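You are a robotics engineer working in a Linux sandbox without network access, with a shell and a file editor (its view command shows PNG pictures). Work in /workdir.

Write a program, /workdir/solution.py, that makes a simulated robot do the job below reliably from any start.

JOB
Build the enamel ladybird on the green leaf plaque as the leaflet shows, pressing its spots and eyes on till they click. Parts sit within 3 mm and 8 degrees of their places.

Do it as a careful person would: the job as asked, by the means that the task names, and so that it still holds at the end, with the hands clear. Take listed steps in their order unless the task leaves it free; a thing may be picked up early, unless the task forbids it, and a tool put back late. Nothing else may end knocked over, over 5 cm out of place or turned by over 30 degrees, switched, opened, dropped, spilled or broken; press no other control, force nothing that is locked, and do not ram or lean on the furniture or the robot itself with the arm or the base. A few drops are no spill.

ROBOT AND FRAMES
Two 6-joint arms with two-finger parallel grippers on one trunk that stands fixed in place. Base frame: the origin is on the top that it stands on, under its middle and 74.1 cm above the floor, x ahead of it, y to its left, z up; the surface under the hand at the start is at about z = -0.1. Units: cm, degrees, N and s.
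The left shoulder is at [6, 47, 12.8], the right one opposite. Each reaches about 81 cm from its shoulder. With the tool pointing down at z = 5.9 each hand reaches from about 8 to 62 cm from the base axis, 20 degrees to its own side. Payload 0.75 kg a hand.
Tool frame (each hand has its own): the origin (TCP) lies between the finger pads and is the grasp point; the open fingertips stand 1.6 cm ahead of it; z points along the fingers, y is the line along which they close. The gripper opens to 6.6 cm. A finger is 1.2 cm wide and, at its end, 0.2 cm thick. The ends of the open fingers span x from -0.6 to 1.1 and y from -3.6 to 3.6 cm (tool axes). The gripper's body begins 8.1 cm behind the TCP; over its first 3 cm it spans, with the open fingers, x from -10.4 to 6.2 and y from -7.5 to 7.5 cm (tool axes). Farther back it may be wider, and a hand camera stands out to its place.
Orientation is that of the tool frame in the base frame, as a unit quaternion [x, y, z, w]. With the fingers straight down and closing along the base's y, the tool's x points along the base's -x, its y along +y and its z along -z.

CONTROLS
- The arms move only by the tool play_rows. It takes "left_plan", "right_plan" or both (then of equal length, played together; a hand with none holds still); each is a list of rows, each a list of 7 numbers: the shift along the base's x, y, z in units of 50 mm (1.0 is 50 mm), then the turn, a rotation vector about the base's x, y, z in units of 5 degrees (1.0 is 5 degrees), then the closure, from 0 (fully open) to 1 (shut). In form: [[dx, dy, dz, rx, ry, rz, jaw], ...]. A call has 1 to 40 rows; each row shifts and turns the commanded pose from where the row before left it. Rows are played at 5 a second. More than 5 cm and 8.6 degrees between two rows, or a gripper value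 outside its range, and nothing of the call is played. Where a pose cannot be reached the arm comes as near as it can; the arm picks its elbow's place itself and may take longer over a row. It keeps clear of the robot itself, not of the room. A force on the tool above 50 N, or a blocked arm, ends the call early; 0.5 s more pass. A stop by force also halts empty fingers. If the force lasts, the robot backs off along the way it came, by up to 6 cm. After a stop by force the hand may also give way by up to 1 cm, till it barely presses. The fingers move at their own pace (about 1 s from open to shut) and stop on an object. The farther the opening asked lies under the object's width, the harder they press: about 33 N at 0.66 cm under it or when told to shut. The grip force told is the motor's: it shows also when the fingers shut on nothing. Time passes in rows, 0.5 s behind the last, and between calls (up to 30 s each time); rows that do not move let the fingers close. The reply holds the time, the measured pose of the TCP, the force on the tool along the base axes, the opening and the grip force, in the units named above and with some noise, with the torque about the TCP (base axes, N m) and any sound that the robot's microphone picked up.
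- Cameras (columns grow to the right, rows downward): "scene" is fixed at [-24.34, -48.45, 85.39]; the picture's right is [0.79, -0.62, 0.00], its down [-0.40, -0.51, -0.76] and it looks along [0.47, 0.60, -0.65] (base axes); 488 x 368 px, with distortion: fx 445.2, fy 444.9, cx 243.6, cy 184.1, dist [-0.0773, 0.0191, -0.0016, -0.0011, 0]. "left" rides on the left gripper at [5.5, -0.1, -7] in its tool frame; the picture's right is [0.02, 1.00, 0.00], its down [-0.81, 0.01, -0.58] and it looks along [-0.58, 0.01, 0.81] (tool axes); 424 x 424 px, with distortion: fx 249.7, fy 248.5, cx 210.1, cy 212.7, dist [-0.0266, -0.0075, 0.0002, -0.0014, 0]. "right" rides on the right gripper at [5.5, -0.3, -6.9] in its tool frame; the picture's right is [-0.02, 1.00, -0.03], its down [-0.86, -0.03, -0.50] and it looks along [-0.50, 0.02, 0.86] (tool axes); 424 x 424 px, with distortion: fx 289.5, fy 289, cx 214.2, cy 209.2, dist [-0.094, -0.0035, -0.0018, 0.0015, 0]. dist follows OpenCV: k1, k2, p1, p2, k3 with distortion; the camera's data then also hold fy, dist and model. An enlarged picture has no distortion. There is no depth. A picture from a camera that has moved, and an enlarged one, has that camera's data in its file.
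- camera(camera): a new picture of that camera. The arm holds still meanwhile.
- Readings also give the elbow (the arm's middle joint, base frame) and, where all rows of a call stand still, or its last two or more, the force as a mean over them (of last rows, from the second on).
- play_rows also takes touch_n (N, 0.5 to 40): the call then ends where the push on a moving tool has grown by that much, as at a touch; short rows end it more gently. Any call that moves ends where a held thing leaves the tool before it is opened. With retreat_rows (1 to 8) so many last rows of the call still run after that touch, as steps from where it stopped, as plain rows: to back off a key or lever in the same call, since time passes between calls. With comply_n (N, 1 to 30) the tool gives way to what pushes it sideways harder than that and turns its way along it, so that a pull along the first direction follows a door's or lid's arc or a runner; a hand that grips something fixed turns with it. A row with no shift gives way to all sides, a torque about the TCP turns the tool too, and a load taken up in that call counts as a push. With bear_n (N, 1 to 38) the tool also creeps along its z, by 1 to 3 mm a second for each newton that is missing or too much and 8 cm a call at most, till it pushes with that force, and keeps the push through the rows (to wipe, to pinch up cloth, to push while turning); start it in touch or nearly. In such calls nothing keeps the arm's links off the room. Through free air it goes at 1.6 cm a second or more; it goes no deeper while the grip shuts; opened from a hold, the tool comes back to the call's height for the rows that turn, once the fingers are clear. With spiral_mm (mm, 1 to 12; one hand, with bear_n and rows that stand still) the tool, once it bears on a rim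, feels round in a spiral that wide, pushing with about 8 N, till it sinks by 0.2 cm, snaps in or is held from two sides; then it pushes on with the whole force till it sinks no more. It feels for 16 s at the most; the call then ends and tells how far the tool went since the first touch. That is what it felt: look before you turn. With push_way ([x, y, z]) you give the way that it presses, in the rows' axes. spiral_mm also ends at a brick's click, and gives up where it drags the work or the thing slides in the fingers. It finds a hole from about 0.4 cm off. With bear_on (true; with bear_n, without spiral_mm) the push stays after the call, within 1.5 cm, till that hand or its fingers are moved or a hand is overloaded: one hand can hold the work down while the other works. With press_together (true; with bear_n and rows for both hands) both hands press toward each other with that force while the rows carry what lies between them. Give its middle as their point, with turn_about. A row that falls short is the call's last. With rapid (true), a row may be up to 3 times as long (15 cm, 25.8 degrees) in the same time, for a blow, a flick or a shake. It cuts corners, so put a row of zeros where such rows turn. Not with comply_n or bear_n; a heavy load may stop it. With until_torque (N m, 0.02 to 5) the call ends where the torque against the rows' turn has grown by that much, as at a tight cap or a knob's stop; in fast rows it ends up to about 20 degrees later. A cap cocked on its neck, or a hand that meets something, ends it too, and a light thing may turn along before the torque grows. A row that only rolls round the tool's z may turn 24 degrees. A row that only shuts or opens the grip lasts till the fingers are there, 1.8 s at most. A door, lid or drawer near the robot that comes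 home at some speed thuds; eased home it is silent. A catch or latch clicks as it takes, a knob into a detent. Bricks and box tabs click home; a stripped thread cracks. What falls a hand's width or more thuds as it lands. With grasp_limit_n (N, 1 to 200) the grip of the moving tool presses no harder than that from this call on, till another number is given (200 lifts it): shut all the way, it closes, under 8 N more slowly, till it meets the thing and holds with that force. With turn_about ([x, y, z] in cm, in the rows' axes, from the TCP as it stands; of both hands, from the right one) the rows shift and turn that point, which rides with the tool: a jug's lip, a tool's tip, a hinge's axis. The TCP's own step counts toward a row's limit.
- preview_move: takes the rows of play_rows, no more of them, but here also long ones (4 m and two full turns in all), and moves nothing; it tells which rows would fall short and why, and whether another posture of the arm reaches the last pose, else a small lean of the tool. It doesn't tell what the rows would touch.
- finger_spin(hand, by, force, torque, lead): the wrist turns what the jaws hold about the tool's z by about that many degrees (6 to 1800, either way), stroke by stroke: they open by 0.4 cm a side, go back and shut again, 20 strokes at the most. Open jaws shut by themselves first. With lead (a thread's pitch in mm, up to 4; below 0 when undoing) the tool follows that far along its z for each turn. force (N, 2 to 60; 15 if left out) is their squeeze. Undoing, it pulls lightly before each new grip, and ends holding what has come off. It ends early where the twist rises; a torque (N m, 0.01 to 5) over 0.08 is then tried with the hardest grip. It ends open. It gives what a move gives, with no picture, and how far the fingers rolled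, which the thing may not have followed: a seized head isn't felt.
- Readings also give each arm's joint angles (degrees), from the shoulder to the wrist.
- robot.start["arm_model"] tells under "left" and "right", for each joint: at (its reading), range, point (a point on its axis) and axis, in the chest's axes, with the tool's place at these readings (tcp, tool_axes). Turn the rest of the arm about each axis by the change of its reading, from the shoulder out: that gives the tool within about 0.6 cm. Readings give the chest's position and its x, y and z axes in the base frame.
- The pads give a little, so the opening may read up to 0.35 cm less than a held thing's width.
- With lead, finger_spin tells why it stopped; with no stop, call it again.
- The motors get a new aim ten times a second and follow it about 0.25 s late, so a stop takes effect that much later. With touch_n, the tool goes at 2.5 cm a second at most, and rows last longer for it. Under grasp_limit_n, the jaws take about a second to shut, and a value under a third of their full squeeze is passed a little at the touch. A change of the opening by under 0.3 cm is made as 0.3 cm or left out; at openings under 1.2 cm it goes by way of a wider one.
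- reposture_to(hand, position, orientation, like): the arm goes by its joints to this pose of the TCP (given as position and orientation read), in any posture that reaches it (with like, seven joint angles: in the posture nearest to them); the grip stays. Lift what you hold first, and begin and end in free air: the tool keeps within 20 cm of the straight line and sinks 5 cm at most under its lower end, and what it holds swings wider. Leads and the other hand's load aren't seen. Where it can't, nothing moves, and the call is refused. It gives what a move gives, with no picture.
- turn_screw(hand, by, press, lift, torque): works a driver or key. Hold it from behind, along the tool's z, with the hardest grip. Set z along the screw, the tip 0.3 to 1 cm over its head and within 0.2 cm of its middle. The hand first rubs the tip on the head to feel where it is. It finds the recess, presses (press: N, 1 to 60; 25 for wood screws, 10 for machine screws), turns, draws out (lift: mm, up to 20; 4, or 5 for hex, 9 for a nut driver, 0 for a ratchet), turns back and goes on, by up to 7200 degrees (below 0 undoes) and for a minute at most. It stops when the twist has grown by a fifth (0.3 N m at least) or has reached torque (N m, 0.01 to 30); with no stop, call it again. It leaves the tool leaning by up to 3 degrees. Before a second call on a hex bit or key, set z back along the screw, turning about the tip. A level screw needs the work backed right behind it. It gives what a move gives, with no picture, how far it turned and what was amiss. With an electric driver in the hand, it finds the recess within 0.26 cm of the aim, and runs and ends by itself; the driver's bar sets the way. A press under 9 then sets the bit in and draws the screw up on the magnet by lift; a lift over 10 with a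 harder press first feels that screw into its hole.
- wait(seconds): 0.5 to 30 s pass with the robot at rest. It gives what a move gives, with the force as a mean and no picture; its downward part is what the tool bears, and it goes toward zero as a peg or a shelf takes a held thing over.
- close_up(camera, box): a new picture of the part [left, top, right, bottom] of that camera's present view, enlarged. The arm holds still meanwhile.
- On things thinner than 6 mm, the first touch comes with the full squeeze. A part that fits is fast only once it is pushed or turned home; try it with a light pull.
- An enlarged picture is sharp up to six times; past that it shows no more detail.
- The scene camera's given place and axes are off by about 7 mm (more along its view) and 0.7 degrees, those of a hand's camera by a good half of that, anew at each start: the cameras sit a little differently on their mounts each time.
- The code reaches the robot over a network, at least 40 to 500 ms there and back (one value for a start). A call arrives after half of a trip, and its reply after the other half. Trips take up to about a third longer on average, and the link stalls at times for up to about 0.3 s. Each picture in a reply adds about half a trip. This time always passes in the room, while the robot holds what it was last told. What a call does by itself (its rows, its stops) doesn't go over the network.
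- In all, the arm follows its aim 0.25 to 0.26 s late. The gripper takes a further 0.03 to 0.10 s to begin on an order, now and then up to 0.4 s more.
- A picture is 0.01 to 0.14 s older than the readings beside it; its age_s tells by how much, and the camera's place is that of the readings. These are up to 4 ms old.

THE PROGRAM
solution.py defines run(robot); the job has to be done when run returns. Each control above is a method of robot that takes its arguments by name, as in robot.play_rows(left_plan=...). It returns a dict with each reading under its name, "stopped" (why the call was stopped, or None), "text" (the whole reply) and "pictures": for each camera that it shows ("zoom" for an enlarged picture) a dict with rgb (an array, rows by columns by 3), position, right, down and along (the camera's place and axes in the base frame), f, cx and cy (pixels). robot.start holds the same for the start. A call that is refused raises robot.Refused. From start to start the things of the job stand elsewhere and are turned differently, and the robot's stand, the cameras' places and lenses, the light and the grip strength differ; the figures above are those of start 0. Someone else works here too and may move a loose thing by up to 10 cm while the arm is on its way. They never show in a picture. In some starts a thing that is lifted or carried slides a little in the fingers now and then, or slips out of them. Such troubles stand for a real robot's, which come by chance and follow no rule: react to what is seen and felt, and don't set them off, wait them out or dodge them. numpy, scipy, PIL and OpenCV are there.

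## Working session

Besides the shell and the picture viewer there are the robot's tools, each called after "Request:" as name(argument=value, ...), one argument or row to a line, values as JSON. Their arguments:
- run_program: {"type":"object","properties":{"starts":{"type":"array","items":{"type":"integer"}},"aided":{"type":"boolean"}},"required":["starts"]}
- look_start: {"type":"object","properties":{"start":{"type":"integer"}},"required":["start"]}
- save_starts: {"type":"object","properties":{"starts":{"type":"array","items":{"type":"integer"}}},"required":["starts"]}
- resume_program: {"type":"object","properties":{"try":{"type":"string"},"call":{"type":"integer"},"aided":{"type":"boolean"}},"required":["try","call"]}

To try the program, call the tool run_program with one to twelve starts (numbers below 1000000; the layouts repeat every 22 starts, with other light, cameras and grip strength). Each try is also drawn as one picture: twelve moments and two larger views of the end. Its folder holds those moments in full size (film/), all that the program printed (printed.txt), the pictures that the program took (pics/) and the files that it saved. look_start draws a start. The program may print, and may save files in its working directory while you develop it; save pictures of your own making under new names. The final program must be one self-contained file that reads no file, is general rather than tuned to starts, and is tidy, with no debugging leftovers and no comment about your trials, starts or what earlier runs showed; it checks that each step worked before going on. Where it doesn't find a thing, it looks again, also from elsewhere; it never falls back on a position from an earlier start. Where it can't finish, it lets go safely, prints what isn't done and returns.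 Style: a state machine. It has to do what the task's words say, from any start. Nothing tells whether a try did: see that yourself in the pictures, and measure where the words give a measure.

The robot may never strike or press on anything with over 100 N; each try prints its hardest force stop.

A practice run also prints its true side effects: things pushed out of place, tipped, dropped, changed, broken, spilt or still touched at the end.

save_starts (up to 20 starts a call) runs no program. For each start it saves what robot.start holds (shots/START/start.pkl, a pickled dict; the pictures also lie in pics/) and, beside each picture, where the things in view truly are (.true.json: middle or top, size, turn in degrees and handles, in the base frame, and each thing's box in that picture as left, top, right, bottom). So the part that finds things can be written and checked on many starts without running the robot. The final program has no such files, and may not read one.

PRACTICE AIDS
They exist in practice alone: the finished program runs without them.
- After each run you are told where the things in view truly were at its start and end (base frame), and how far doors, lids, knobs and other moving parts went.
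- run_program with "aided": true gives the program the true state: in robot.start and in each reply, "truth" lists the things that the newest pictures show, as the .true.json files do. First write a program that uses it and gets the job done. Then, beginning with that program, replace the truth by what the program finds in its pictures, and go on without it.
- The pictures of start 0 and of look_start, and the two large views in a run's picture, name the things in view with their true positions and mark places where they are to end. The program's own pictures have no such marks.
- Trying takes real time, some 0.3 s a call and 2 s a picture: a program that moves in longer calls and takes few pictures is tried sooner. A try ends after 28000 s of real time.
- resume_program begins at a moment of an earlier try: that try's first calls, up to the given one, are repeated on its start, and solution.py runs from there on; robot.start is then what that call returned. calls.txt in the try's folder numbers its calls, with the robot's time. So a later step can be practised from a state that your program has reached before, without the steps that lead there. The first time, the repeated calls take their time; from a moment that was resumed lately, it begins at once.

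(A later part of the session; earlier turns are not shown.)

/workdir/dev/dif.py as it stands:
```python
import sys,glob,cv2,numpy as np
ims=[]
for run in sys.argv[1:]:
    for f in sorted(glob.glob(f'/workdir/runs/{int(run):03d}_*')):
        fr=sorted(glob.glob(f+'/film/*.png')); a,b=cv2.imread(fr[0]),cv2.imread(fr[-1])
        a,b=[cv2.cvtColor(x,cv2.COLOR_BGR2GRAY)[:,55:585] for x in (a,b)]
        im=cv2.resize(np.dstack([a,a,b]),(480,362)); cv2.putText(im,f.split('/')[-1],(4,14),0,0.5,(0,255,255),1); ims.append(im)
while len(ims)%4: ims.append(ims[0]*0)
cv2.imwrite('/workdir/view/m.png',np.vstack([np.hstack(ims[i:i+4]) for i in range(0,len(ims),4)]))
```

```bash
cd /workdir && cat src/10_geometry.py src/20_kit.py src/60_finding.py
```

```text
"""Builds the enamel ladybird on its leaf plaque, in the order of the leaflet.

Things are found by fitting the kit's shapes to the hand cameras' pictures. The arms are first
calibrated on the plaque. The left hand then fits each part on its pins, after either hand has
brought it within easy reach, and presses the spots and eyes on till they click.
The state machine is the class Job, at the end.
"""
import collections
import copy
import itertools
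import re

import cv2
import numpy as np
from scipy.spatial import ConvexHull
from scipy.spatial.transform import Rotation


# ---------------------------------------------------------------- poses (cm, degrees)

def rot(vector):
    """Rotation matrix of a rotation vector."""
    return cv2.Rodrigues(np.radians(np.asarray(vector, float)))[0]


def rotvec(matrix):
    axis = (matrix - matrix.T)[[2, 0, 1], [1, 2, 0]] / 2
    sine = np.sqrt(axis @ axis)
    if sine < 1e-3 and np.trace(matrix) < 0:
        return Rotation.from_matrix(matrix).as_rotvec(degrees=True)
    return axis * np.degrees(np.arctan2(sine, (np.trace(matrix) - 1) / 2)) / (sine + 1e-15)


def pose(position=(0, 0, 0), turn=(0, 0, 0)):
    """4 x 4 transform; turn is a rotation vector or a matrix."""
    t = np.eye(4)
    t[:3, :3] = turn if np.ndim(turn) == 2 else rot(turn)
    t[:3, 3] = position
    return t


def flat(x, y, z, yaw):
    return pose((x, y, z), (0, 0, yaw))


def inv(t):
    return np.linalg.inv(t)


def apply(t, points):
    return np.asarray(points, float) @ t[:3, :3].T + t[:3, 3]


def scaling(size):
    return np.diag([size, size, size, 1.0])


def yaw_of(t):
    return np.degrees(np.arctan2(t[1, 0] - t[0, 1], t[0, 0] + t[1, 1]))


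def tilt_of(t):
    return np.degrees(np.arccos(np.clip(t[2, 2], -1, 1)))


def wrap(angle):
    return (angle + 180) % 360 - 180


def norm(vector):
    return np.linalg.norm(vector, axis=-1)


def circle(x, y, radius, count=24):
    a = np.arange(count) * 2 * np.pi / count
    return np.c_[x + radius * np.cos(a), y + radius * np.sin(a)]


def level(outline, z):
    return np.c_[outline, np.full(len(outline), z)]


# ---------------------------------------------------------------- solids

class Solid:
    """A convex body, with the rims of its holes or marks as closed lines."""

    def __init__(self, points, rims=()):
        self.points = np.vstack([points, *rims])
        hull = ConvexHull(points)
        self.planes = np.unique(hull.equations.round(5), axis=0)
        self.centre = (points.max(0) + points.min(0)) / 2
        self.radius = norm(points - self.centre).max()
        ends, faces = [], []
        for i, others in enumerate(hull.neighbors):
            for k, j in enumerate(others):
                if i < j and hull.equations[i, :3] @ hull.equations[j, :3] < 0.99999:
                    ends.append(np.delete(hull.simplices[i], k))
                    faces.append(hull.equations[[i, j]])
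        sharp = [a[:3] @ b[:3] < 0.45 for a, b in faces]
        first = len(points)
        for rim in rims:
            face = self.planes[np.argmax(self.planes @ np.append(rim.mean(0), 1))]
            for k in range(len(rim)):
                ends.append((first + k, first + (k + 1) % len(rim)))
                faces.append((face, face))
                sharp.append(True)
            first += len(rim)
        self.ends, self.faces, self.sharp = np.array(ends), np.array(faces), np.array(sharp)

    def at(self, t):
        """A copy that is moved, and perhaps scaled."""
        other, size = copy.copy(self), norm(t[:3, 0])
        other.points, other.centre, other.radius = apply(t, self.points), apply(t, self.centre), size * self.radius
        other.planes, other.faces = size * self.planes @ inv(t), size * self.faces @ inv(t)
        return other

    def edges(self, eye):
        """Index pairs of the outline and the sharp edges that face the eye."""
        facing = (self.faces @ np.append(eye, 1) > 0).sum(1)
        return self.ends[(facing == 1) | ((facing == 2) & self.sharp)]

    def hides(self, points, eye, margin):
        """Which of the points this body, grown by the margin, hides from the eye."""
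        rays = eye - points
        off = norm(np.cross(self.centre - points, rays)) / norm(rays)
        near = np.flatnonzero(off < self.radius + 2 * abs(margin))
        height = points[near] @ self.planes[:, :3].T + self.planes[:, 3] - margin
        slope = rays[near] @ self.planes[:, :3].T + 1e-12
        cut = -height / slope
        enter = np.where(slope < 0, cut, 0).max(1, initial=0)
        leave = np.where(slope > 0, cut, 1).min(1, initial=1)
        hidden = np.zeros(len(points), bool)
        hidden[near] = enter < leave
        return hidden

    def distance(self, points):
        """About how far the points lie outside the body."""
        return (points @ self.planes[:, :3].T + self.planes[:, 3]).max(1)


def clearance(solids, points, enough=5.0):
    """About how far the points stay from all the solids."""
    least = enough
    middle = points.mean(0)
    radius = norm(points - middle).max()
    for solid in solids:
        if norm(solid.centre - middle) - solid.radius - radius < least:
            least = min(least, solid.distance(points).min())
    return least


def inset(outline, by):
    """A convex outline moved inward."""
    along = np.roll(outline, -1, 0) - outline
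    normal = along[:, ::-1] * [-1, 1] / norm(along)[:, None]
    normal *= np.sign(normal[0] @ (outline.mean(0) - outline[0]))
    before = np.roll(normal, 1, 0)
    return outline + by * (normal + before) / (1 + (normal * before).sum(1))[:, None]


def prism(outline, low, high, bevel=0.0, rims=()):
    outline = np.asarray(outline, float)
    layers = [level(outline, low), level(outline, high - bevel)]
    if bevel:
        layers.append(level(inset(outline, bevel), high))
    return Solid(np.vstack(layers), rims)


def lathe(x, y, profile, count=24, rims=()):
    """A turned body from (radius, z) pairs."""
    return Solid(np.vstack([level(circle(x, y, r, count), z) for r, z in profile]), rims)


def box(x0, x1, y0, y1):
    return np.array([(x0, y0), (x1, y0), (x1, y1), (x0, y1)], float)


def mirrored(half):
    return np.vstack([half, np.multiply(half, [1, -1])[::-1]])


def footprint(solids, spacing=0.3):
    """Points along the outline of the solids as seen from above, and their outward normals."""
    hulls = [ConvexHull(solid.points[:, :2]) for solid in solids]
    points, normals = [], []
    for hull in hulls:
        corners = hull.points[np.append(hull.vertices, hull.vertices[0])]
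        way = np.append(0, np.cumsum(norm(np.diff(corners, axis=0))))
        for mark in np.linspace(0, way[-1], int(way[-1] / spacing), endpoint=False):
            point = np.array([np.interp(mark, way, corners[:, 0]), np.interp(mark, way, corners[:, 1]), 1])
            if all((other.equations @ point).max() > -0.01 for other in hulls):
                points.append(point[:2])
                normals.append(hull.equations[np.argmax(hull.equations @ point), :2])
    return np.array(points), np.array(normals)

# ---------------------------------------------------------------- the kit at its nominal size
# Plaque frame: origin on the table under its middle, x toward the ladybird's head.

LEAF_TOP, BODY_TOP, PIN_TOP = 0.9, 2.0, 3.7
SHELL_TOP = BODY_TOP + 1.1
LEG_PINS = [(0.4, 4.0, 62), (-2.6, 4.4, 90), (-5.8, 3.6, 120)]
FEELER_PIN = (7.05, 1.4, 28)
WING_PINS = [(-0.4, 1.9), (-3.9, 2.4), (-7.2, 1.65)]
COLLAR_PIN, HEAD_PIN = (3.05, 2.0), (5.5, 1.3)
SOCKET = [level(circle(0, 0, 0.35), 0)]


def plaque_solids():
    def pin(x, y, low, high):
        return lathe(x, y, [(0.295, low), (0.295, high - 0.17), (0.182, high)], 16,
                     [level(circle(x, y, 0.182, 16), high)])

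    a = np.radians(np.arange(0, 360, 10))
    leaf = np.c_[12.95 * np.cos(a), 11.15 * np.sin(a) * (1 - 0.1 * np.cos(a))]
    body = mirrored([(5.976, 1.783), (3.783, 2.686), (-4.05, 3.053), (-8.179, 1.742)])
    solids = [prism(leaf, 0.24, LEAF_TOP, 0.02), prism(body, LEAF_TOP, 1.97)]
    for side in (1, -1):
        for x, y, heading in LEG_PINS + [FEELER_PIN]:
            solids.append(pin(x, side * y, LEAF_TOP, 1.88))
            for edge in (1, -1):
                guide = level(box(1.83, 2.77, 0.437 * edge, 0.702 * edge), 0)
                guide = apply(flat(x, side * y, 0, side * heading), guide)
                solids.append(prism(guide[:, :2], LEAF_TOP, 1.3))
        solids += [pin(x, side * y, 1.97, PIN_TOP) for x, y in WING_PINS + [HEAD_PIN]]
        solids.append(pin(COLLAR_PIN[0], side * COLLAR_PIN[1], 1.97, 3.0))
    return solids


def plate(outline, holes, thickness):
    return prism(outline, 0, thickness, rims=[level(circle(x, y, 0.352), thickness) for x, y in holes])


def limb_solids(length, foot):
    """Ring about the origin, shaft along x, round foot."""
    return [plate(circle(0, 0, 0.74, 32), [(0, 0)], 0.99),
            prism(box(0.65, length - foot + 0.1, -0.33, 0.33), 0, 0.94),
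            lathe(length, 0, [(foot, 0), (foot, 0.75), (foot - 0.06, 0.9), (foot - 0.2, 0.99)], 32)]


def wing_solids(side):
    a = np.linspace(np.arccos(4.38 / 6.79), np.pi - 0.017, 28)
    outline = np.vstack([(1.97, 0.095), np.c_[6.79 * np.cos(a) - 2.41, 5.57 * np.sin(a)]])
    return [plate(outline * [1, side], [(x, side * y) for x, y in WING_PINS], 1.11)]


def collar_solids():
    outline = mirrored([(2.14, 4.18), (3.24, 3.7), (4.04, 2.87)])
    return [plate(outline, mirrored([COLLAR_PIN]), 1.06)]


def head_solids():
    a = np.radians(np.linspace(-90, 90, 25))
    return [plate(np.c_[4.21 + 3.79 * np.cos(a), 2.8 * np.sin(a)], mirrored([HEAD_PIN]), 1.09)]


def spot_solids():
    return [lathe(0, 0, [(0.98, 0), (0.98, 0.8), (0.9, 1.08), (0.835, 1.21), (0.35, 1.39)], 32,
                  SOCKET + [level(circle(0, 0, 0.835, 32), 1.21)])]


def eye_solids():
    dome = [(0.792 * np.cos(a), 0.847 + 0.45 * np.sin(a)) for a in np.radians(np.arange(0, 65, 16))]
    return [lathe(0, 0, [(0.792, 0)] + dome, 32, SOCKET), prism(circle(0, 0, 0.34), 1.0, 1.275)]


class Kind:
    """A kind of part. pinches are where the pads can close on it (x, y, yaw, width), the best first."""

    def __init__(self, name, colour, solids, pinches, tip_height, holes=((0, 0),)):
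        self.name, self.colour, self.solids = name, colour, solids
        self.pinches, self.tip_height, self.holes = pinches, tip_height, level(holes, 0)
        self.points = np.vstack([solid.points for solid in solids])
        self.height = self.points[:, 2].max()
        self.round, self.limb = name in ("spot", "eye"), name in ("leg", "feeler")
        self.convincing = 0.5 if name == "spot" else 0.7 if self.limb else 0.8      # share of its edges found
        self.rim, self.normals = footprint(solids)
        self.middle = np.append((self.rim.max(0) + self.rim.min(0)) / 2, self.height / 2)
        self.radius = norm(self.points - self.middle).max()


class Seat:
    """A part's place on the plaque, and how far its pins stand above that."""

    def __init__(self, kind, place, pin_top):
        self.kind, self.pose, self.pin = kind, flat(*place), pin_top - place[2]
        self.solids = [solid.at(self.pose) for solid in kind.solids]


PLAQUE = plaque_solids()
LEG = Kind("leg", "black", limb_solids(4.82, 0.58),
           [(1.7, 0, 0, 0.7), (2.5, 0, 0, 0.7), (3.4, 0, 0, 0.7), (0, 0, 0, 1.48), (4.82, 0, 0, 1.16)], 0.33)
FEELER = Kind("feeler", "gold", limb_solids(4.08, 0.71),
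              [(1.7, 0, 0, 0.7), (2.6, 0, 0, 0.7), (0, 0, 0, 1.48), (4.08, 0, 0, 1.42), (2.03, 0, 90, 5.53)], 0.33)
LEFT_WING = Kind("left wing case", "red", wing_solids(1), [(x, 2.83, 0, 5.5) for x in (-2.41, -1.4, -3.4)], 0.42,
                 mirrored(WING_PINS)[:3])
RIGHT_WING = Kind("right wing case", "red", wing_solids(-1), [(x, -2.83, 0, 5.5) for x in (-2.41, -1.4, -3.4)], 0.42,
                  mirrored(WING_PINS)[3:])
COLLAR = Kind("collar", "white", collar_solids(), [(3.09, y, 90, 1.9) for y in (0, 1.1, -1.1, 2.2, -2.2)], 0.55,
              mirrored([COLLAR_PIN]))
HEAD = Kind("head", "black", head_solids(), [(6.1, y, 90, 3.77) for y in (0, 0.5, -0.5)] + [(4.6, 0, 0, 5.58)], 0.4,
            mirrored([HEAD_PIN]))
SPOT = Kind("spot", "black", spot_solids(), [(0, 0, 0, 1.96)], 0.3)
EYE = Kind("eye", "white", eye_solids(), [(0, 0, 0, 1.58)], 0.3)
KINDS = [LEFT_WING, RIGHT_WING, COLLAR, HEAD, LEG, FEELER, SPOT, EYE]

# The leaflet's steps, in their order.
STEPS = [
    [Seat(LEG, (x, side * y, LEAF_TOP, side * way), 1.88) for side in (1, -1) for x, y, way in LEG_PINS],
    [Seat(FEELER, (x, side * y, LEAF_TOP, side * way), 1.88) for side in (1, -1) for x, y, way in [FEELER_PIN]],
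    [Seat(kind, (0, 0, BODY_TOP, 0), PIN_TOP) for kind in (LEFT_WING, RIGHT_WING)],
    [Seat(COLLAR, (0, 0, BODY_TOP, 0), 3.0), Seat(HEAD, (0, 0, BODY_TOP, 0), PIN_TOP)],
    [Seat(SPOT, (x, y, SHELL_TOP, 0), PIN_TOP) for x, y in mirrored(WING_PINS)],
    [Seat(EYE, (x, y, SHELL_TOP, 0), PIN_TOP) for x, y in mirrored([HEAD_PIN])],
]


def in_one_step(seat, other):
    return any(seat in step and other in step for step in STEPS)


# ---------------------------------------------------------------- finding parts

CELLS = 5       # per cm, in a picture's plan view
WAYS = 24       # directions of an edge's normal


def silhouette(solids, picture, placed):
    mask = np.zeros(picture.rgb.shape[:2], np.uint8)
    for solid in solids:
        pixels = picture.project(apply(placed, solid.points)).clip(-9000, 9000)
        cv2.fillConvexPoly(mask, cv2.convexHull(np.round(pixels * 8).astype(np.int32)), 1, shift=3)
    return mask


class PlanView:
    """A picture's edges as seen from above, sorted by their direction."""

    def __init__(self, picture, z, middle, half):
        self.z, self.corner = z, np.asarray(middle)[:2] - half
        count = int(2 * half * CELLS)
        self.xy = np.dstack(np.mgrid[:count, :count]) / CELLS + self.corner
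        toward = picture.camera[:2, 3] - self.xy
        (low, _), (high, self.shown) = (self._edges(picture, height) for height in (z, z + 1))
        self.shown &= norm(toward) < 1.35 * (picture.camera[2, 3] - z)
        self.answers = []
        for k, normal in enumerate(circle(0, 0, 1, WAYS)):
            k %= WAYS // 2
            answer = np.maximum(high[k], low[k] * (toward @ normal > 0))
            self.answers.append(np.pad(cv2.blur(cv2.dilate(answer, np.ones((2, 2))), (2, 2), anchor=(0, 0)), 8 * CELLS))

    def _edges(self, picture, z):
        pixels = picture.project(apply(inv(picture.camera), np.dstack([self.xy, np.full(self.xy.shape[:2], z)])))
        fingers = cv2.dilate(silhouette(picture.fingers[0], picture, picture.fingers[1]), np.ones((17, 17)))
        shown = picture.shows(pixels) & (picture.sample(pixels.clip(-9, 999), fingers) == 0)
        fine = picture.f / (picture.camera[2, 3] - z) / CELLS
        tone = picture.sample(pixels.clip(-9, 999), cv2.GaussianBlur(picture.tone, (0, 0), 0.3 * fine))
        gx, gy = cv2.Sobel(tone, -1, 0, 1) / 4, cv2.Sobel(tone, -1, 1, 0) / 4
        xx, yy, xy = (gx * gx).sum(2), (gy * gy).sum(2), (gx * gy).sum(2)
        whole = xx + yy + 1e-3
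        strength = whole / (whole + 400) * shown
        return [((c * c * xx + s * s * yy + 2 * c * s * xy) / whole) ** 4 * strength
                for c, s in circle(0, 0, 1, WAYS)[:WAYS // 2].astype(np.float32)], shown

    def matches(self, kind, size, least=0.55):
        """Poses where the kind's outline lies on edges, the best first."""
        yaws = [0] if kind.round else np.arange(0, 360, 7.5)
        every = 1 + len(kind.rim) // 60
        best, best_yaw = np.zeros((2, *self.shown.shape), np.float32)
        count = len(best)
        for yaw in yaws:
            turn = rot((0, 0, yaw))[:2, :2]
            cells = np.round((kind.rim[::every] - kind.middle[:2]) @ turn.T * size * CELLS).astype(int) + 8 * CELLS
            ways = np.round(np.arctan2(*(kind.normals[::every] @ turn.T).T[::-1]) / 2 / np.pi * WAYS).astype(int)
            score = sum(self.answers[k][i:i + count, j:j + count] for k, (i, j) in zip(ways, cells)) / len(cells)
            best_yaw[score > best] = yaw
            best = np.maximum(best, score)
        peaks = np.argwhere((best >= cv2.dilate(best, np.ones((7, 7)))) & (best > least) & self.shown)
        return [(best[i, j], flat(*self.xy[i, j], self.z, best_yaw[i, j]) @ pose(-size * kind.middle * [1, 1, 0]))
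                for i, j in sorted(peaks, key=lambda peak: -best[tuple(peak)])]


def fit_part(kind, size, pictures, guess, things=(), fallen=False, slack=0.0, blur=0.25, play=0.0):
    """Fits a part among things that may hide it; its height and tilt too, if it has fallen on them.

    play is how far the cameras may disagree.
    """
    spread = np.array((1, 1, 1, 20, 20, 20) if fallen else
                      (1, 1, 0.03, 0, 0, 0 if kind.round and tilt_of(guess) < 20 else 10))
    spread = np.r_[spread, (play, play, 0) * len(pictures)]
    freedoms, middle = np.eye(len(spread))[spread > 0], pose(kind.middle * size)
    views = [inv(picture.camera) for picture in pictures]
    near = [solid for solid in things if solid.distance((guess @ middle)[None, :3, 3])[0] < kind.radius + 2]

    def where(x):
        return moved(guess @ middle, x @ freedoms[:, :6]) @ inv(middle)

    def place(x):
        placed, shifts = where(x) @ scaling(size), (x @ freedoms[:, 6:]).reshape(-1, 3)
        return [pose(shift) @ view @ placed for shift, view in zip(shifts, views)]

    screens = [[picture.fingers] + [(near, view, -0.1)] * bool(near) for picture, view in zip(pictures, views)]
    fit = Fit(kind.solids, pictures, place, spread[spread > 0], screens, slack, blur)
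    fit.pose = where(fit.x)
    return fit


def turned(kind, size, where, turn):
    """A part's pose, turned about its middle and its own axes."""
    return where @ pose(kind.middle * size, turn) @ pose(-kind.middle * size)


def fit_either_way(kind, size, picture, guess, slack=0.0):
    """Fits a part that lies flat; of a leg or a feeler, it also finds which end has the hole."""
    return max((fit_part(kind, size, [picture], turned(kind, size, guess, (0, 0, half)), slack=slack)
                for half in (0, 180)[:1 + kind.limb]), key=lambda fit: fit.support)


def has_colour(kind, picture, placed, cast, exactly=False):
    """Whether the picture has the kind's colour about or exactly there; cast is the table's colour to that camera."""
    mask = silhouette(kind.solids, picture, placed)
    free = silhouette(picture.fingers[0], picture, picture.fingers[1]) == 0
    away = cv2.distanceTransform(1 - mask, cv2.DIST_L2, 3) * placed[2, 3] / picture.f
    around = picture.rgb[free & (away > 0.3) & (away < 1.2)] + 10.0
    inside = picture.rgb[free & (cv2.erode(mask, np.ones((3, 3))) > 0)] + 10.0
    if min(len(around), len(inside)) < 5:
        return False
    dark, light = np.percentile(inside.max(1), (50 if exactly else 15, 80)) / np.percentile(around.max(1), 70)
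    red, green, blue = np.log(inside / cast).T
    redness, yellowness = np.median(red - green), np.median((red + green) / 2 - blue)
    grey = abs(redness) < 0.15 and yellowness < 0.12
    return {"red": redness > 0.3, "gold": yellowness > 0.12 and -0.05 < redness < 0.4,
            "black": grey and (dark < 0.75 or kind is HEAD), "white": grey and light > 0.9}[kind.colour]


class Part:
    """A loose part, and how well it matched."""

    def __init__(self, kind, where, size, score):
        self.kind, self.pose, self.size, self.score = kind, where, size, score

    @property
    def placed(self):
        return self.pose @ scaling(self.size)

    @property
    def middle(self):
        return apply(self.placed, self.kind.middle)

    @property
    def solids(self):
        return [solid.at(self.placed) for solid in self.kind.solids]

    @property
    def core(self):
        """Points a little inside the part."""
        return apply(self.placed, np.vstack([level(self.kind.rim - 0.25 * self.kind.normals, 0.5), self.kind.middle]))

    def clashes(self, other):
        return (norm(other.middle - self.middle) < other.kind.radius + self.kind.radius
                and min(clearance(other.solids, self.core), clearance(self.solids, other.core)) < 0)

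    def buried(self, table, things):
        """The share of the part that would lie inside the table or the things."""
        core = self.core
        return np.any([core[:, 2] < table] + [solid.distance(core) < 0 for solid in things], 0).mean()


def find_parts(picture, kinds, size, z, middle, cast):
    """What looks like parts of these kinds, lying flat on the level z around a point; the best first."""
    view, parts = PlanView(picture, z, middle, 18), []
    for kind in kinds:
        for score, guess in view.matches(kind, size)[:24]:
            if has_colour(kind, picture, inv(picture.camera) @ guess @ scaling(size), cast):
                fit = fit_either_way(kind, size, picture, guess)
                if score + fit.support > 1.33:
                    parts.append(Part(kind, fit.pose, size, score + fit.support))
    return sorted(parts, key=lambda part: 0.2 * part.kind.round - part.score)


def suspects(picture, kind, size, table, middle, cast, known):
    """Rough matches, at any height, that might be a fallen part and are none of the known ones."""
    matches = [match for height in (0, 1.4, 2.8)
               for match in PlanView(picture, table + height, middle, 14).matches(kind, size, 0.3)[:30]]
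    back, found = inv(picture.camera), []
    for score, guess in sorted(matches, key=lambda match: -match[0]):
        part = Part(kind, guess, size, score)
        ray = apply(back, part.middle)
        if all(norm(np.cross(apply(back, other.middle), ray)) > 0.9 * norm(ray) for other in known + found) \
                and (score > 0.72 or has_colour(kind, picture, back @ part.placed, cast)):
            found.append(part)
    return found


def fit_fallen(suspect, eye, pictures, table, things):
    """Fits a part that may lie anyhow, somewhere on the line from the eye through the suspect."""
    kind, size, ray = suspect.kind, suspect.size, suspect.middle - eye

    def fitted(guess, **options):
        fit = fit_part(kind, size, pictures, guess, things, True, **options)
        part = Part(kind, fit.pose, size, fit.support * min(fit.count / 100, 1))
        part.score -= part.buried(table, things)
        return part

    def best(parts, count=1):
        return sorted(parts, key=lambda part: -part.score)[:count]

    if kind.round:
        turns = [np.eye(3), rot((0, 180, 0))] + [rot((0, 0, yaw)) @ rot((0, 90, 0)) for yaw in range(0, 360, 45)]
    else:
        length = rot((0, 0, kind.pinches[0][2]))[:, 0]
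        turns = [rot((0, 0, yaw)) @ rot(roll * length) for yaw in (0, 180) for roll in (0, 25, -25, 80, -80)]
    guesses = [pose(ray / ray[2] * (table + height - suspect.pose[2, 3])) @ suspect.pose
               for height in (0, 0.9, 1.7, 2.5, 3.3, 4.2)]
    guesses += [part.pose for part in best(fitted(guess, blur=0.5) for guess in guesses)]
    parts = best((fitted(turned(kind, size, guess, turn), blur=0.35) for guess in guesses for turn in turns), 5)
    parts += best((fitted(part.pose, blur=0.35, slack=1.8) for part in parts), 3)
    return best(fitted(part.pose, blur=0.15, play=0.08) for part in parts)[0]
```

```bash
cd /workdir && cat src/70_bench.py && cat src/40_arm.py
```

```text
# ---------------------------------------------------------------- the bench and the ways to move on it

CARRY = 7.5         # height of the fingertips over the table between places
ROOMY = 1.4         # how much wider than a part the fingers open to take it
LET_GO = 0.7        # and to let it go


class Hindered(Exception):
    """An arm cannot get where it has to."""


class Grip:
    """The hand's pose on a part, what the pads span there, and how much that is disliked.

    The fingers may come down askew, and turn the part as they shut.
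    """

    def __init__(self, where, width, dislike, spare=ROOMY, skew=0):
        self.pose, self.width, self.dislike, self.skew = where, width, dislike, skew
        self.opening, self.parting = min(width + spare, FULL_OPENING), min(width + LET_GO, FULL_OPENING)

    def on(self, where):
        return moved(where @ self.pose, np.array([0, 0, 0, 0, 0, self.skew]))


class Bench:
    """What is known of the table and the things on it."""

    def __init__(self, robot):
        self.left, self.right = self.arms = [Arm(robot, "left"), Arm(robot, "right")]
        self.table, self.size, self.plaque = 0.0, 1.0, None
        self.loose, self.seated, self.casts = [], [], {}
        self.clutter = np.empty((0, 2))     # where something unknown has borne a part
        self.barred = []                    # poses that a hand did not get down to
        self.fixed = [lathe(0, 0, [(5.8, -2), (5.8, 7)], 12), lathe(0, 0, [(3.5, 0), (3.5, 90)], 12)]
        for arm in self.arms:
            x, y, _ = arm.chain.shoulder
            self.fixed += [prism(circle(0, 0, 10.8, 8), -2, 1.0).at(flat(x, y, 0, 22.5)),
                           lathe(x, y, [(8, 0), (8, 7), (5.5, 9), (5.5, 17)], 12)]

    @property
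    def placed(self):
        """Takes the plaque's own frame into the base frame."""
        return self.plaque @ scaling(self.size)

    @property
    def built(self):
        return PLAQUE + [solid for seat in self.seated for solid in seat.solids]

    @property
    def clicks(self):
        return sum(arm.clicks for arm in self.arms)

    @property
    def unclicked(self):
        """How many of the spots and eyes in their seats are not known to be fast."""
        return sum(seat.kind.round for seat in self.seated) - self.clicks

    def sized(self, t):
        """A pose from the kit's drawings, at this kit's size."""
        return pose(t[:3, 3] * self.size, t[:3, :3])

    def things(self, but=None):
        """All solids on the table, in the base frame."""
        return ([solid.at(self.placed) for solid in self.built] + self.fixed
                + [solid for part in self.loose if part is not but for solid in part.solids])

    def part_in(self, seat):
        """A part as it lies in this seat."""
        return Part(seat.kind, self.plaque @ self.sized(seat.pose), self.size, 1.0)

    def count(self, kind):
        return sum(part.kind is kind for part in self.loose)

    def on_plaque(self, part):
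        rim = apply(inv(self.placed) @ part.placed, level(part.kind.rim, 0.5))
        return PLAQUE[0].distance(level(rim[:, :2], PLAQUE[0].centre[2])).min() < -0.2

    def misfit(self, seat, where):
        """How far a part in this pose is from its seat; eight degrees count as 0.3 cm."""
        kind, off = seat.kind, inv(self.part_in(seat).pose) @ where
        angle = tilt_of(off) / 2 if kind.round else norm(rotvec(off[:3, :3]))
        return max(norm(apply(off, self.size * kind.middle) - self.size * kind.middle), 0.3 * angle / 8)

    def room(self, arm, hand):
        return clearance(self.fixed, apply(hand, arm.outline))

    def travel(self, arm, target):
        """Takes the hand through free air, drawn in where something is in the way; it stops if it loses a part."""
        for other in self.arms:
            if other is not arm and abs(other.hand[1, 3] - other.chain.shoulder[1]) > 8 \
                    and (abs(target[1, 3] - arm.chain.shoulder[1]) > 8 or target[1, 3] * other.hand[1, 3] > 0):
                self.park(other)
        goal, holding = arm.chain.solve(target), arm.holding
        for ways in () if goal is None else ((0, 0.35, 0.7, 1), (0.7, 1), (1,)):
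            self.rise(arm)
            best = (np.inf, None)
            for drawn_in in (way for way in ways if way < best[0]):
                route = arm.chain.route(arm.joints, goal, drawn_in)
                risk = sum(np.exp(4 - 2 * self.room(arm, arm.chain.forward(joints))) for joints in route)
                best = min(best, (drawn_in + risk, route), key=lambda way: way[0])
            if arm.swing(best[1]) or (holding and arm.has_lost()):
                return
        raise Hindered(f"the {arm.side} hand does not get to {target[:3, 3].round()}")

    def rise(self, arm):
        if arm.hand[2, 3] < self.table + CARRY - 1:
            arm.lift(self.table + CARRY - arm.hand[2, 3])

    def park(self, arm):
        self.travel(arm, flat(28, 0.95 * arm.chain.shoulder[1], 22, 0))

    def hover(self, hand):
        return raised(hand, self.table + CARRY - hand[2, 3])

    def view(self, point, distance, radius, aside=(0, 0)):
        """A picture of what lies round a point, from above it or one of the places aside; None if out of reach."""
        options = []
        for arm in (arm for arm in self.arms if not arm.holding):
            for yaw, lean in itertools.product(range(-180, 180, 30), (15, 0, -15, -30)):
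                hand = viewpoint(arm, point, distance, rot((0, 0, yaw)) @ rot((0, lean, 0)))
                joints = arm.chain.solve(hand)
                if joints is not None and abs(joints[3]) < 60 and self.room(arm, hand) > 3.5:
                    off = norm((hand @ arm.mount)[:2, 3] - point[:2] - aside).min() / distance
                    options.append((max(off, 0.2) + abs(joints - arm.joints).max() / 900
                                    + abs(arm.chain.stretch(hand) - 42) / 100, len(options), arm, hand))
        if not options:
            return None
        *_, arm, hand = min(options)
        self.travel(arm, hand)
        if arm.jaw:
            arm.open_to(FULL_OPENING)
        return arm.look(level(circle(*point[:2], radius), point[2]), 1.0)

    def scan(self, point, kinds, aside=(0, 0)):
        """Looks at a patch of the table, and notes the parts on it that stand a closer look."""
        picture = self.view(np.append(point[:2], self.table), 36, 13.5, aside)
        parts = find_parts(picture, kinds, self.size, self.table, point, self.casts[picture.side]) if picture else ()
        for part in parts:
            if self.on_plaque(part) or any(map(part.clashes, self.loose)) \
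                    or clearance(self.fixed, part.middle[None]) < 0:
                continue
            close = self.view(part.middle, 24, part.kind.radius + 1.5, circle(0, 0, 14, 12))
            if close:
                fit = fit_either_way(part.kind, self.size, close, part.pose, 0.8)
                part = Part(part.kind, fit.pose, self.size, fit.support)
                if part.score > part.kind.convincing and self.coloured(part, close):
                    self.loose.append(part)

    def coloured(self, part, picture):
        return has_colour(part.kind, picture, inv(picture.camera) @ part.placed, self.casts[picture.side], True)

    def find_fallen(self, point, kind, aside=(0, 0)):
        """Looks round a point for a part not yet noted, which may lie anyhow and on anything."""
        picture = self.view(np.append(point[:2], self.table + 1), 32, 11, aside)
        known = self.loose + [self.part_in(seat) for seat in self.seated if seat.kind is kind]
        for suspect in suspects(picture, kind, self.size, self.table, point,
                                self.casts[picture.side], known)[:4] if picture else ():
            views = [self.view(suspect.middle, 24, kind.radius + 1.8, side) for side in circle(0, 0, 13, 3)]
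            views = [view for view in views if view] or [picture]
            part = fit_fallen(suspect, picture.camera[:3, 3], views, self.table, self.things())
            if part.score > 0.3 + kind.convincing / 2 and any(self.coloured(part, view) for view in views) \
                    and all(norm(part.middle - other.middle) > 0.6 for other in known):
                return part
        return None

    def strain(self, arm, hand, opening, things):
        """How awkward it is to grip or let go in this pose; infinite where it cannot be done."""
        fingers, gripper = apply(hand, finger_points(opening)), apply(hand, GRIPPER)
        stretch = arm.chain.stretch(hand)
        if stretch > FULL_STRETCH or any(norm(gap(hand, other) / [1, 1, 1, 20, 20, 20]) < 1 for other in self.barred):
            return np.inf
        tips = clearance(things, fingers, 0.5)
        body = min(clearance(self.fixed + things, gripper, 3), gripper[:, 2].min() - self.table,
                   clearance(self.fixed, apply(self.hover(hand), GRIPPER), 3)) if tips > 0.1 else 0
        joints = arm.chain.solve(hand) if body > 0.8 else None
        if joints is None or arm.chain.solve(self.hover(hand)) is None:
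            return np.inf
        return (0.4 * max(stretch - 52, 0) + 0.15 * max(24 - stretch, 0) + 0.06 * tilt_of(hand)
                + 0.05 * max(35 - joints[4], 0) + 0.2 * max(abs(joints[5]) - 158, 0) + 3 - body + 6 * (0.5 - tips))

    def fitting(self, seat, grip):
        """The easiest way to bring a part so gripped to its seat: (strain, its pose on the plaque)."""
        things = [solid.at(self.placed) for other in self.seated if other.kind.round for solid in other.solids]
        ways = []
        for turn in range(0, 360, 30 if seat.kind.round else 360):
            where = self.sized(seat.pose) @ flat(0, 0, 0, turn)
            hand = self.plaque @ where @ grip.pose
            ways.append((self.strain(self.left, hand, grip.parting, things)
                         + abs(wrap(yaw_of(hand) + 30)) / 400, where))
        return min(ways, key=lambda way: way[0])

    def grips(self, seat, leans=(0, 12, -12, 24, -24)):
        """The grips with which a part can be brought to this seat, the easiest first."""
        kind, grips = seat.kind, []
        x, y, yaw, width = kind.pinches[0]
        for lean, turn in itertools.product(leans, range(0, 360, 30 if kind.round else 180)):
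            tips = self.sized(flat(x, y, kind.tip_height, yaw + turn))
            pads = tips @ pose((0, 0, 0.25 + 0.004 * abs(lean)), (0, lean, 0))
            grip = Grip(pads @ pose((0, 0, -0.25)), width * self.size, 1.0 * (kind.limb and turn > 0))
            if turn == 0 or not kind.round:
                strain = self.fitting(seat, grip)[0]
            grip.dislike += strain
            grips += [grip] * bool(strain < np.inf)
        return sorted(grips, key=lambda grip: grip.dislike)

    def _pinches(self, part):
        """Where the pads can close on a part, also across its faces: (frame, width, dislike).

        A limb on its side is best held by its ring, where the upper finger can tip it over.
        """
        kind = part.kind
        for x, y, yaw, width in kind.pinches:
            middle, off = self.sized(flat(x, y, 0.5, yaw)), norm(kind.middle[:2] - (x, y))
            if kind.round:
                middle = middle @ flat(0, 0, 0, np.degrees(np.arctan2(part.pose[2, 1], part.pose[2, 0])))
            elif yaw == kind.pinches[0][2]:
                yield middle @ pose(turn=(90, 0, 0)), kind.height * self.size, x if kind.limb else off
            for turn in range(0, 180, 15 if kind.round else 180):
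                yield middle @ flat(0, 0, 0, turn), width * self.size, off

    def rough_grips(self, part):
        """Grips good enough to fetch a part from an awkward place, whichever way it lies."""
        openings = [(ROOMY, 0), (0.7, 0), (0.3, 0)] + [(ROOMY, 25), (ROOMY, -25)] * part.kind.limb
        for (middle, width, dislike), half, lean, (spare, skew) in itertools.product(
                self._pinches(part), (0, 180), (0, 18, -18, 36, -36, 44, -44), openings):
            pads = part.pose @ middle @ flat(0, 0, 0, half)
            if abs(pads[2, 1]) > 0.6:
                continue
            lean += np.degrees(np.arctan2(pads[2, 0], pads[2, 2]))
            hand = raised(pads @ pose(turn=(0, lean, 0)) @ pose((0, 0, -0.55)), 0.35)
            low = apply(hand, finger_points(width + spare))[:, 2].min() - self.table
            dislike += 2.8 / spare + abs(skew) / 25 + max(tilt_of(inv(part.pose) @ hand) - 40, 0) / 6
            for lift in np.arange(max(0.2 - low, 0), 0.45, 0.2):
                yield Grip(inv(part.pose) @ raised(hand, lift), width, dislike + 6 * lift, spare, skew)

    def takings(self, arms, parts, grips):
        """The ways to take one of these parts: (strain, arm, part, grip), the easiest first."""
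        ways = []
        for part in parts:
            things = [solid for solid in self.things(part) if solid.distance(part.middle[None])[0] < 18]
            ways += [(grip.dislike + self.strain(arm, grip.on(part.pose), grip.opening, things)
                      + 0.5 * (arm is self.right), arm, part, grip) for grip in grips(part) for arm in arms]
        for strain, arm, part, grip in sorted(ways, key=lambda way: way[0]):
            if strain < np.inf and arm.reaches(grip.on(part.pose), self.hover(grip.on(part.pose))):
                yield strain, arm, part, grip

    def lying(self, part, grip):
        """How a part so gripped is laid on the table: as near upright as the hand can lean."""
        axis = np.cross(grip.pose[:3, 2], (0, 0, 1))
        lowest = np.vstack([self.size * part.kind.points, apply(grip.pose, finger_points(grip.parting))])
        for steepest in (48, 45, 42, 39):
            where = pose(turn=axis / (norm(axis) + 1e-9) * max(tilt_of(grip.pose) - steepest, 0))
            where = where @ pose(-self.size * part.kind.middle)
            where = raised(where, self.table - apply(where, lowest)[:, 2].min())
            if apply(where @ grip.pose, GRIPPER)[:, 2].min() > self.table + 0.9:
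                break
        return where

    def free_place(self, arm, part, grip, grips):
        """The hand's pose for laying a part where the left arm can take it with one of the grips; or None."""
        kind, things, lying = part.kind, self.things(part), self.lying(part, grip)
        low = [solid for solid in things if solid.points[:, 2].min() < self.table + 0.5]
        spots = sorted(itertools.product(np.arange(12, 48, 2.0), np.arange(-8, 44, 2.0)),
                       key=lambda xy: max(abs(norm(xy - each.chain.shoulder[:2]) - 36) for each in (arm, self.left)))
        best, enough = (np.inf, None), 0.3
        for (x, y), turn in itertools.product(spots, (0, -30, 30, -60, 60, -90, 90, -135, 135, 180)):
            yaw = turn - yaw_of(lying @ grip.pose)
            hand = flat(x, y, 0, yaw) @ lying @ grip.pose
            upright = flat(x, y, self.table, 0 if kind.round else yaw) @ pose(-self.size * kind.middle * [1, 1, 0])
            rim = apply(upright @ scaling(self.size), level(kind.rim[::3], 0.6))
< truncated lines 274-359 >
...         axes.append(t[:3, :3] @ axis)
            turn = rot(axis * angle)
            t = t @ pose(point - turn @ point, turn)
        t = t @ self.hand
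        return t, np.vstack([np.radians(np.cross(axes, t[:3, 3] - points)).T, np.transpose(axes)])

    def forward(self, joints):
        return self.jacobian(joints)[0]

    def inverse(self, target, joints, weights=(1, 1, 1, 0.3, 0.3, 0.3), hold=0.0):
        """Joint angles near the given ones that come closest to the target."""
        first, weights = joints, np.array(weights, float)
        for _ in range(30):
            hand, jacobian = self.jacobian(joints)
            rows = jacobian * weights[:, None]
            step = np.linalg.solve(rows.T @ rows + (hold + 1e-5) * np.eye(6),
                                   rows.T @ (gap(hand, target) * weights) + hold * (first - joints))
            joints = joints + step * min(1, 20 / (abs(step).max() + 1e-9))
            joints[:5] = np.clip(joints[:5], *self.range[:5].T)
            if abs(step).max() < 0.01:
                break
        return joints

    def bearing(self, point):
        return np.degrees(np.arctan2(*(point - self.shoulder)[1::-1]))

    def stretch(self, hand):
        return norm(apply(hand, self.wrist) - self.shoulder)

    def _polar(self, joints):
        """The hand's bearing, reach, height, yaw (with whole turns) and lean."""
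        hand = self.forward(joints)
        turned = yaw_of(self.hand) + (joints - self.zero)[[0, 5]] @ np.sign(self.axes[[0, 5], 2])
        lean = rotvec(rot((0, 0, -yaw_of(hand))) @ hand[:3, :3])
        return np.r_[self.bearing(hand[:3, 3]), norm(hand[:2, 3] - self.shoulder[:2]), hand[2, 3],
                     turned + wrap(yaw_of(hand) - turned), lean]

    def route(self, begin, end, drawn_in=0.0):
        """Joint angles along a way round the shoulder that keeps a held part level.

        With drawn_in the hand first comes that share of the way to an easy reach.
        """
        stops = [self._polar(begin), self._polar(end)]
        if drawn_in:
            stops[1:1] = [stop + drawn_in * (28 - stop[1]) * np.eye(7)[1] for stop in stops]
        route = [begin]
        for a, b in zip(stops, stops[1:]):
            count = int(max(abs(b - a) / [2.5, 2, 2, 5, 3, 3, 3])) + 1
            for bearing, reach, z, yaw, *lean in np.linspace(a, b, count + 1)[1:]:
                place = rot((0, 0, bearing)) @ [reach, 0, z] + self.shoulder * [1, 1, 0]
                hand = flat(*place, yaw) @ pose(turn=lean)
                excess = max(self.stretch(hand) - FULL_STRETCH - 0.5, 0)
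                hand[:3, 3] -= rot((0, 0, bearing)) @ [1.1 * excess, 0, 0]
                route.append(self.inverse(hand, route[-1]))
        return route

    def solve(self, target):
        """Elbow-up joint angles for a pose, or None if it is not comfortably in reach."""
        wrist = apply(target, self.wrist)
        if self.stretch(target) > FULL_STRETCH:
            return None
        joints = np.array([0.0, 5.0, 100.0, 0.0, 75.0, 0.0])
        joints[0] = self.zero[0] + self.axes[0, 2] * (self.bearing(wrist) - self.bearing(self.points[4]))
        hand, jacobian = self.jacobian(joints)
        joints[5] = np.sign(jacobian[5, 5]) * yaw_of(target @ inv(hand))
        joints = self.inverse(target, joints)
        joints[5] = wrap(joints[5])
        inside = (joints > self.range[:, 0] + 9).all() and (joints < self.range[:, 1] - 9).all()
        if inside and joints[4] > 15 and abs(gap(self.forward(joints), target)).max() < 0.05:
            return joints
        return None


class Arm:
    """An arm with its camera. Poses are true ones, as far as it has been calibrated."""

    def __init__(self, robot, side):
        self.robot, self.side = robot, side
        self.chain = Chain(robot.start, side)
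        self.offsets = np.zeros(6)      # true joint angles minus read ones
        self.lead = np.zeros(6)         # the joints' aims minus their angles, within friction
        self.excess = np.zeros(6)       # and beyond it, as gathered in fine moves
        self.jaw = self.load = 0.0
        self.clicks = 0
        self.carried = None             # the rim of the part last taken, in the hand frame
        self.read(robot.start)
        self.told_mount = inv(self.hand) @ Picture(robot.start["pictures"][side]).told
        self.mount = self.told_mount

    def read(self, reply):
        told = pose(reply[self.side + "_position"],
                    Rotation.from_quat(reply[self.side + "_orientation"]).as_matrix())
        rounded = np.array(reply[self.side + "_joint angles"], float)[REAL_JOINTS]
        self.angles = self.chain.inverse(told @ TOOL_TO_HAND, rounded, (100, 100, 100, 25, 25, 25), 900)
        self.opening = reply[self.side + "_gripper_width"]
        self.force = np.array(reply[self.side + "_force"], float)
        self.listen(reply)

    def listen(self, reply):
        """Counts the push fits heard to click home, less those heard to pop off again."""
        heard = " ".join(re.findall("heard:.*", reply["text"]))
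        self.clicks += len(re.findall("snap|click", heard)) - heard.count("pop")

    @property
    def holding(self):
        return self.jaw == 1 and self.opening > 0.15

    @property
    def outline(self):
        """Points on the gripper and on what it holds, in the hand frame."""
        return np.vstack([GRIPPER, finger_points(self.opening)] + ([self.carried] if self.holding else []))

    @property
    def joints(self):
        return self.angles + self.offsets

    @property
    def hand(self):
        return self.chain.forward(self.joints)

    @property
    def camera(self):
        return self.hand @ self.mount

    def play(self, steps, **options):
        """Plays rows given as shifts (cm) and turns (degrees) of the tool."""
        rows = []
        for step in np.asarray(steps, float):
            count = int(max(norm(step[:3]) / 4, norm(step[3:]) / 7)) + 1
            rows += [(step / count / 5).tolist() + [self.jaw]] * count
        for first in range(0, len(rows), 40):
            reply = self.robot.play_rows(**{self.side + "_plan": rows[first:first + 40]}, **options)
            self.read(reply)
            if reply["stopped"]:
                self.lead, self.excess, self.load = np.zeros(6), np.zeros(6), 0.0
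                return False
        return True

    def play_aims(self, aims, **options):
        """Moves the joints' aims through these angles, the first being the present ones."""
        tools = [self.chain.forward(aim) @ HAND_TO_TOOL for aim in aims]
        return self.play([gap(a, b) for a, b in zip(tools, tools[1:])], **options)

    def reaches(self, target, above):
        """Asks the robot, where the arm has to fold up tightly, whether it can come down on a pose."""
        if self.chain.stretch(target) > 28:
            return True
        route = self.chain.route(self.joints, self.chain.solve(above))
        aims = route[:-1:4] + [route[-1], self.chain.solve(target)]
        tools = [raised(self.chain.forward(joints - self.offsets), -0.4 * (joints is aims[-1])) @ HAND_TO_TOOL
                 for joints in aims]
        rows = [(gap(a, b) / 5).tolist() + [self.jaw] for a, b in zip(tools, tools[1:])]
        reply = self.robot.preview_move(**{self.side + "_plan": rows})
        return not re.search(rf"fall short: [^(]*\b{len(rows)}\b", reply["text"])

    def open_to(self, opening, **options):
        self.jaw = float(np.clip(1 - opening / FULL_OPENING, 0, 1))
        for _ in range(6):
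            before = self.opening
            self.play(np.zeros((2, 6)), **options)
            if abs(self.opening - before) < 0.1 or abs(self.opening - opening) < 0.1:
                break

    def has_lost(self):
        """Whether the fingers, given time to shut, hold nothing."""
        self.open_to(0)
        return not self.holding

    def follow(self, path, turn=True):
        """Leads the hand through nearby poses, a row each, aiming ahead for the friction.

        Rows that turn are less exact than those that only shift, so fine moves do not turn.
        """
        joints, lead = self.joints, self.lead
        steps = []
        for target in path:
            hand, jacobian = self.chain.jacobian(joints)
            wanted, back = gap(hand, target), np.linalg.inv(jacobian)
            step, went = np.zeros(6), np.zeros(6)
            for _ in range(150):
                miss = (wanted - jacobian @ went) * [1, 1, 1, turn, turn, turn]
                step += 0.6 * (miss - np.clip(miss, -SETTLED, SETTLED))
                ahead = lead + back @ step
                went = ahead - np.clip(ahead, -FRICTION, FRICTION)
            joints, lead = joints + went, ahead - went
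            steps.append(gap(hand @ HAND_TO_TOOL, moved(hand, step) @ HAND_TO_TOOL) if turn else step)
        if not self.play(steps):
            return False
        ahead = lead + joints - self.joints
        self.lead = np.clip(ahead, -FRICTION, FRICTION)
        self.excess = self.excess + ahead - self.lead
        return True

    def slide(self, target, pace=1.0, turn=True):
        """A straight move, pace cm a row."""
        hand = self.hand
        way = gap(hand, target)
        count = int(max(norm(way[:3]) / pace, norm(way[3:]) / 4)) + 1
        done = self.follow([moved(hand, way * (k + 1) / count) for k in range(count)], turn)
        self.excess = np.zeros(6)
        return done

    def lift(self, height):
        """Straight up, slowly at first."""
        self.ease()
        hand = self.hand
        self.slide(raised(hand, min(height, 0.8)), 0.12, turn=False)
        return self.slide(raised(hand, height), 0.8, turn=False)

    def draw_back(self):
        """Draws leaning fingers out from under what they have let go."""
        self.slide(pose(self.hand[:3, 2] * [2.5, 2.5, 0.6]) @ self.hand, 0.3, turn=False)

    def lower(self, point, goal, gate, within=0.06):
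        """Brings a point of the hand frame straight down on the goal, and tells how far above it ended.

        It passes the height gate only when it is centred, and gives up where something bears it.
        """
        waited, stalled, self.excess = 0, 0, np.zeros(6)
        for _ in range(60):
            miss = goal - apply(self.hand, point)
            height = -miss[2]
            if height < 0.05 or stalled > 6:
                break
            if height > gate and not stalled:
                self.excess = np.zeros(6)
            step = min(np.clip(0.4 * (height - gate), 0.08, 0.12 if stalled else 0.4), height)
            if gate - 0.05 < height < gate + 0.2 and norm(miss[:2]) > within and waited < 6:
                step, waited = 0, waited + 1
            sideways = miss[:2] * (0.3 if stalled > 1 and height < gate else 1)
            if not self.follow([moved(self.hand, np.r_[sideways, -step, 0, 0, 0])], turn=False):
                break
            sunk = height + goal[2] - apply(self.hand, point)[2]
            stalled = 0 if sunk > 0.03 else stalled + (step > 0)
        return apply(self.hand, point)[2] - goal[2]

    def set_down(self, height):
        """Lowers the hand by about this height, or till something bears it; tells how much was left."""
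        z, stalled, self.excess = self.hand[2, 3] - height, 0, np.zeros(6)
        while height > 0.05 and stalled < 5:
            if not self.follow([raised(self.hand, -np.clip(height / 2, 0.1, 0.15 if stalled else 0.4))], turn=False):
                break
            stalled += self.hand[2, 3] - z > height - 0.03
            height = self.hand[2, 3] - z
        self.ease()
        return height

    def ease(self):
        """Stops pushing on what has held the hand back."""
        back = -(self.chain.jacobian(self.joints)[1] @ self.excess) * [1, 1, 1, 0, 0, 0]
        self.excess = np.zeros(6)
        if norm(back) > 0.15:
            self.play([back / 3] * 3)

    def wiggle(self, point, angle):
        """Turns the hand to and fro about the upright through one of its points, still bearing down."""
        joints, pivot = self.joints, pose(apply(self.hand, point))
        tools = [pivot @ flat(0, 0, 0, angle * np.sin(phase)) @ inv(pivot) @ self.hand @ HAND_TO_TOOL
                 for phase in np.linspace(0, 2 * np.pi, 17)]
        if self.play([gap(a, b) for a, b in zip(tools, tools[1:])]):
            self.excess = self.excess + joints - self.joints

    def _give(self):
        """How far each joint gives (degrees), and with them the hand (cm), for a newton of downward push."""
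        rise = self.chain.jacobian(self.joints)[1][2]
        give = -np.degrees(rise) / STIFFNESS
        return give, -rise @ give

    def push(self, force):
        """Bears down with this force (N), by aiming each joint as far ahead as it has to give."""
        give = self._give()[0]
        ramp = np.r_[np.linspace(self.load, force, int(abs(force - self.load) / 2) + 2), force, force]
        self.load = force
        return self.play_aims([self.angles + give * load for load in ramp])

    def unload(self, sunk):
        """Stops bearing down, without pulling back the way that the hand has sunk meanwhile."""
        self.push(np.clip(sunk / self._give()[1], 0, self.load))
        self.load = 0.0

    def swing(self, route):
        """Plays a route of joint angles through free air."""
        leads = [self.lead]
        for step in np.diff(route, axis=0):
            leads.append(np.clip(leads[-1] + step, -FRICTION, FRICTION))
        aims = [joints - self.offsets + lead for joints, lead in zip(route, leads)]
        self.lead = leads[-1]
        return self.play_aims(aims + aims[-1:])

    def look(self, points=None, margin=1.15):
        """A picture of the whole view, or enlarged around these points."""
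        low, high = np.zeros(2), np.full(2, 424.0)
        if points is not None:
            data = self.robot.start["pictures"][self.side]
            seen = apply(inv(self.camera), points)
            xy = np.clip(seen[:, :2] / np.maximum(seen[:, 2:], 1), -1.1, 1.1)
            r2 = (xy ** 2).sum(1, keepdims=True)
            xy *= 1 + data["dist"][0] * r2 + data["dist"][1] * r2 ** 2
            pixels = np.clip(xy * data["f"] + [data["cx"], data["cy"]], low, high)
            side = np.clip(np.ptp(pixels, axis=0).max() * margin, high[0] / 5.5, high[0])
            low = np.clip((pixels.max(0) + pixels.min(0) - side) / 2, 0, high - side)
            high = low + side
        reply = self.robot.close_up(camera=self.side, box=[float(v) for v in (*low, *high)])
        self.listen(reply)
        picture = Picture(reply["pictures"]["zoom"])
        self.angles = self.chain.inverse(picture.told @ inv(self.told_mount), self.angles)
        picture.side, picture.camera = self.side, self.camera
        picture.angles, picture.opening = self.angles, self.opening
        picture.fingers = (finger_solids(self.opening), inv(self.mount), 0.12)
        return picture
```

```bash
cd /workdir/dev && python dif.py 32; cat build.sh; cat ver.py
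```

```text
#!/bin/bash
# build.sh [tweak files...]: traced build
cd /workdir; cat src/*.py dev/trace.py "$@" > solution.py; mkdir -p /tmp/smoke; cd /tmp/smoke; python3 /workdir/solution.py
import sys,glob,re,cv2,numpy as np,os
ims=[]
for f in sorted(glob.glob(f'/workdir/runs/{int(sys.argv[1]):03d}_start*')):
    st=f.split('start')[-1]; out=[st]
    if os.path.exists(f+'/trace.txt'):
        T=open(f+'/trace.txt').read(); seat=None; snaps=[]; other=[]
        for l in T.split('\n'):
            m=re.match(r'\[\d+\] \d+s \w+ \((\d+),',l)
            if m: seat=int(m.group(1))
            if 'SOUND' in l: (snaps if 'snap' in l else other).append(seat if 'snap' in l else (seat,l[8:50]))
        out+=[snaps,other[:3]]
    print(*out)
    p=sorted(glob.glob(f+'/pics/*_zoom.png'),key=lambda x:int(x.split('/')[-1].split('_')[0]))[-1]
    im=cv2.resize(cv2.imread(p),(350,350),interpolation=cv2.INTER_AREA); cv2.putText(im,st,(4,18),0,.6,(0,255,255),2); ims.append(im)
ims+=[ims[0]*0]*(-len(ims)%4)
cv2.imwrite('/workdir/view/m.png',np.vstack([np.hstack(ims[i:i+4]) for i in range(0,len(ims),4)]))
```

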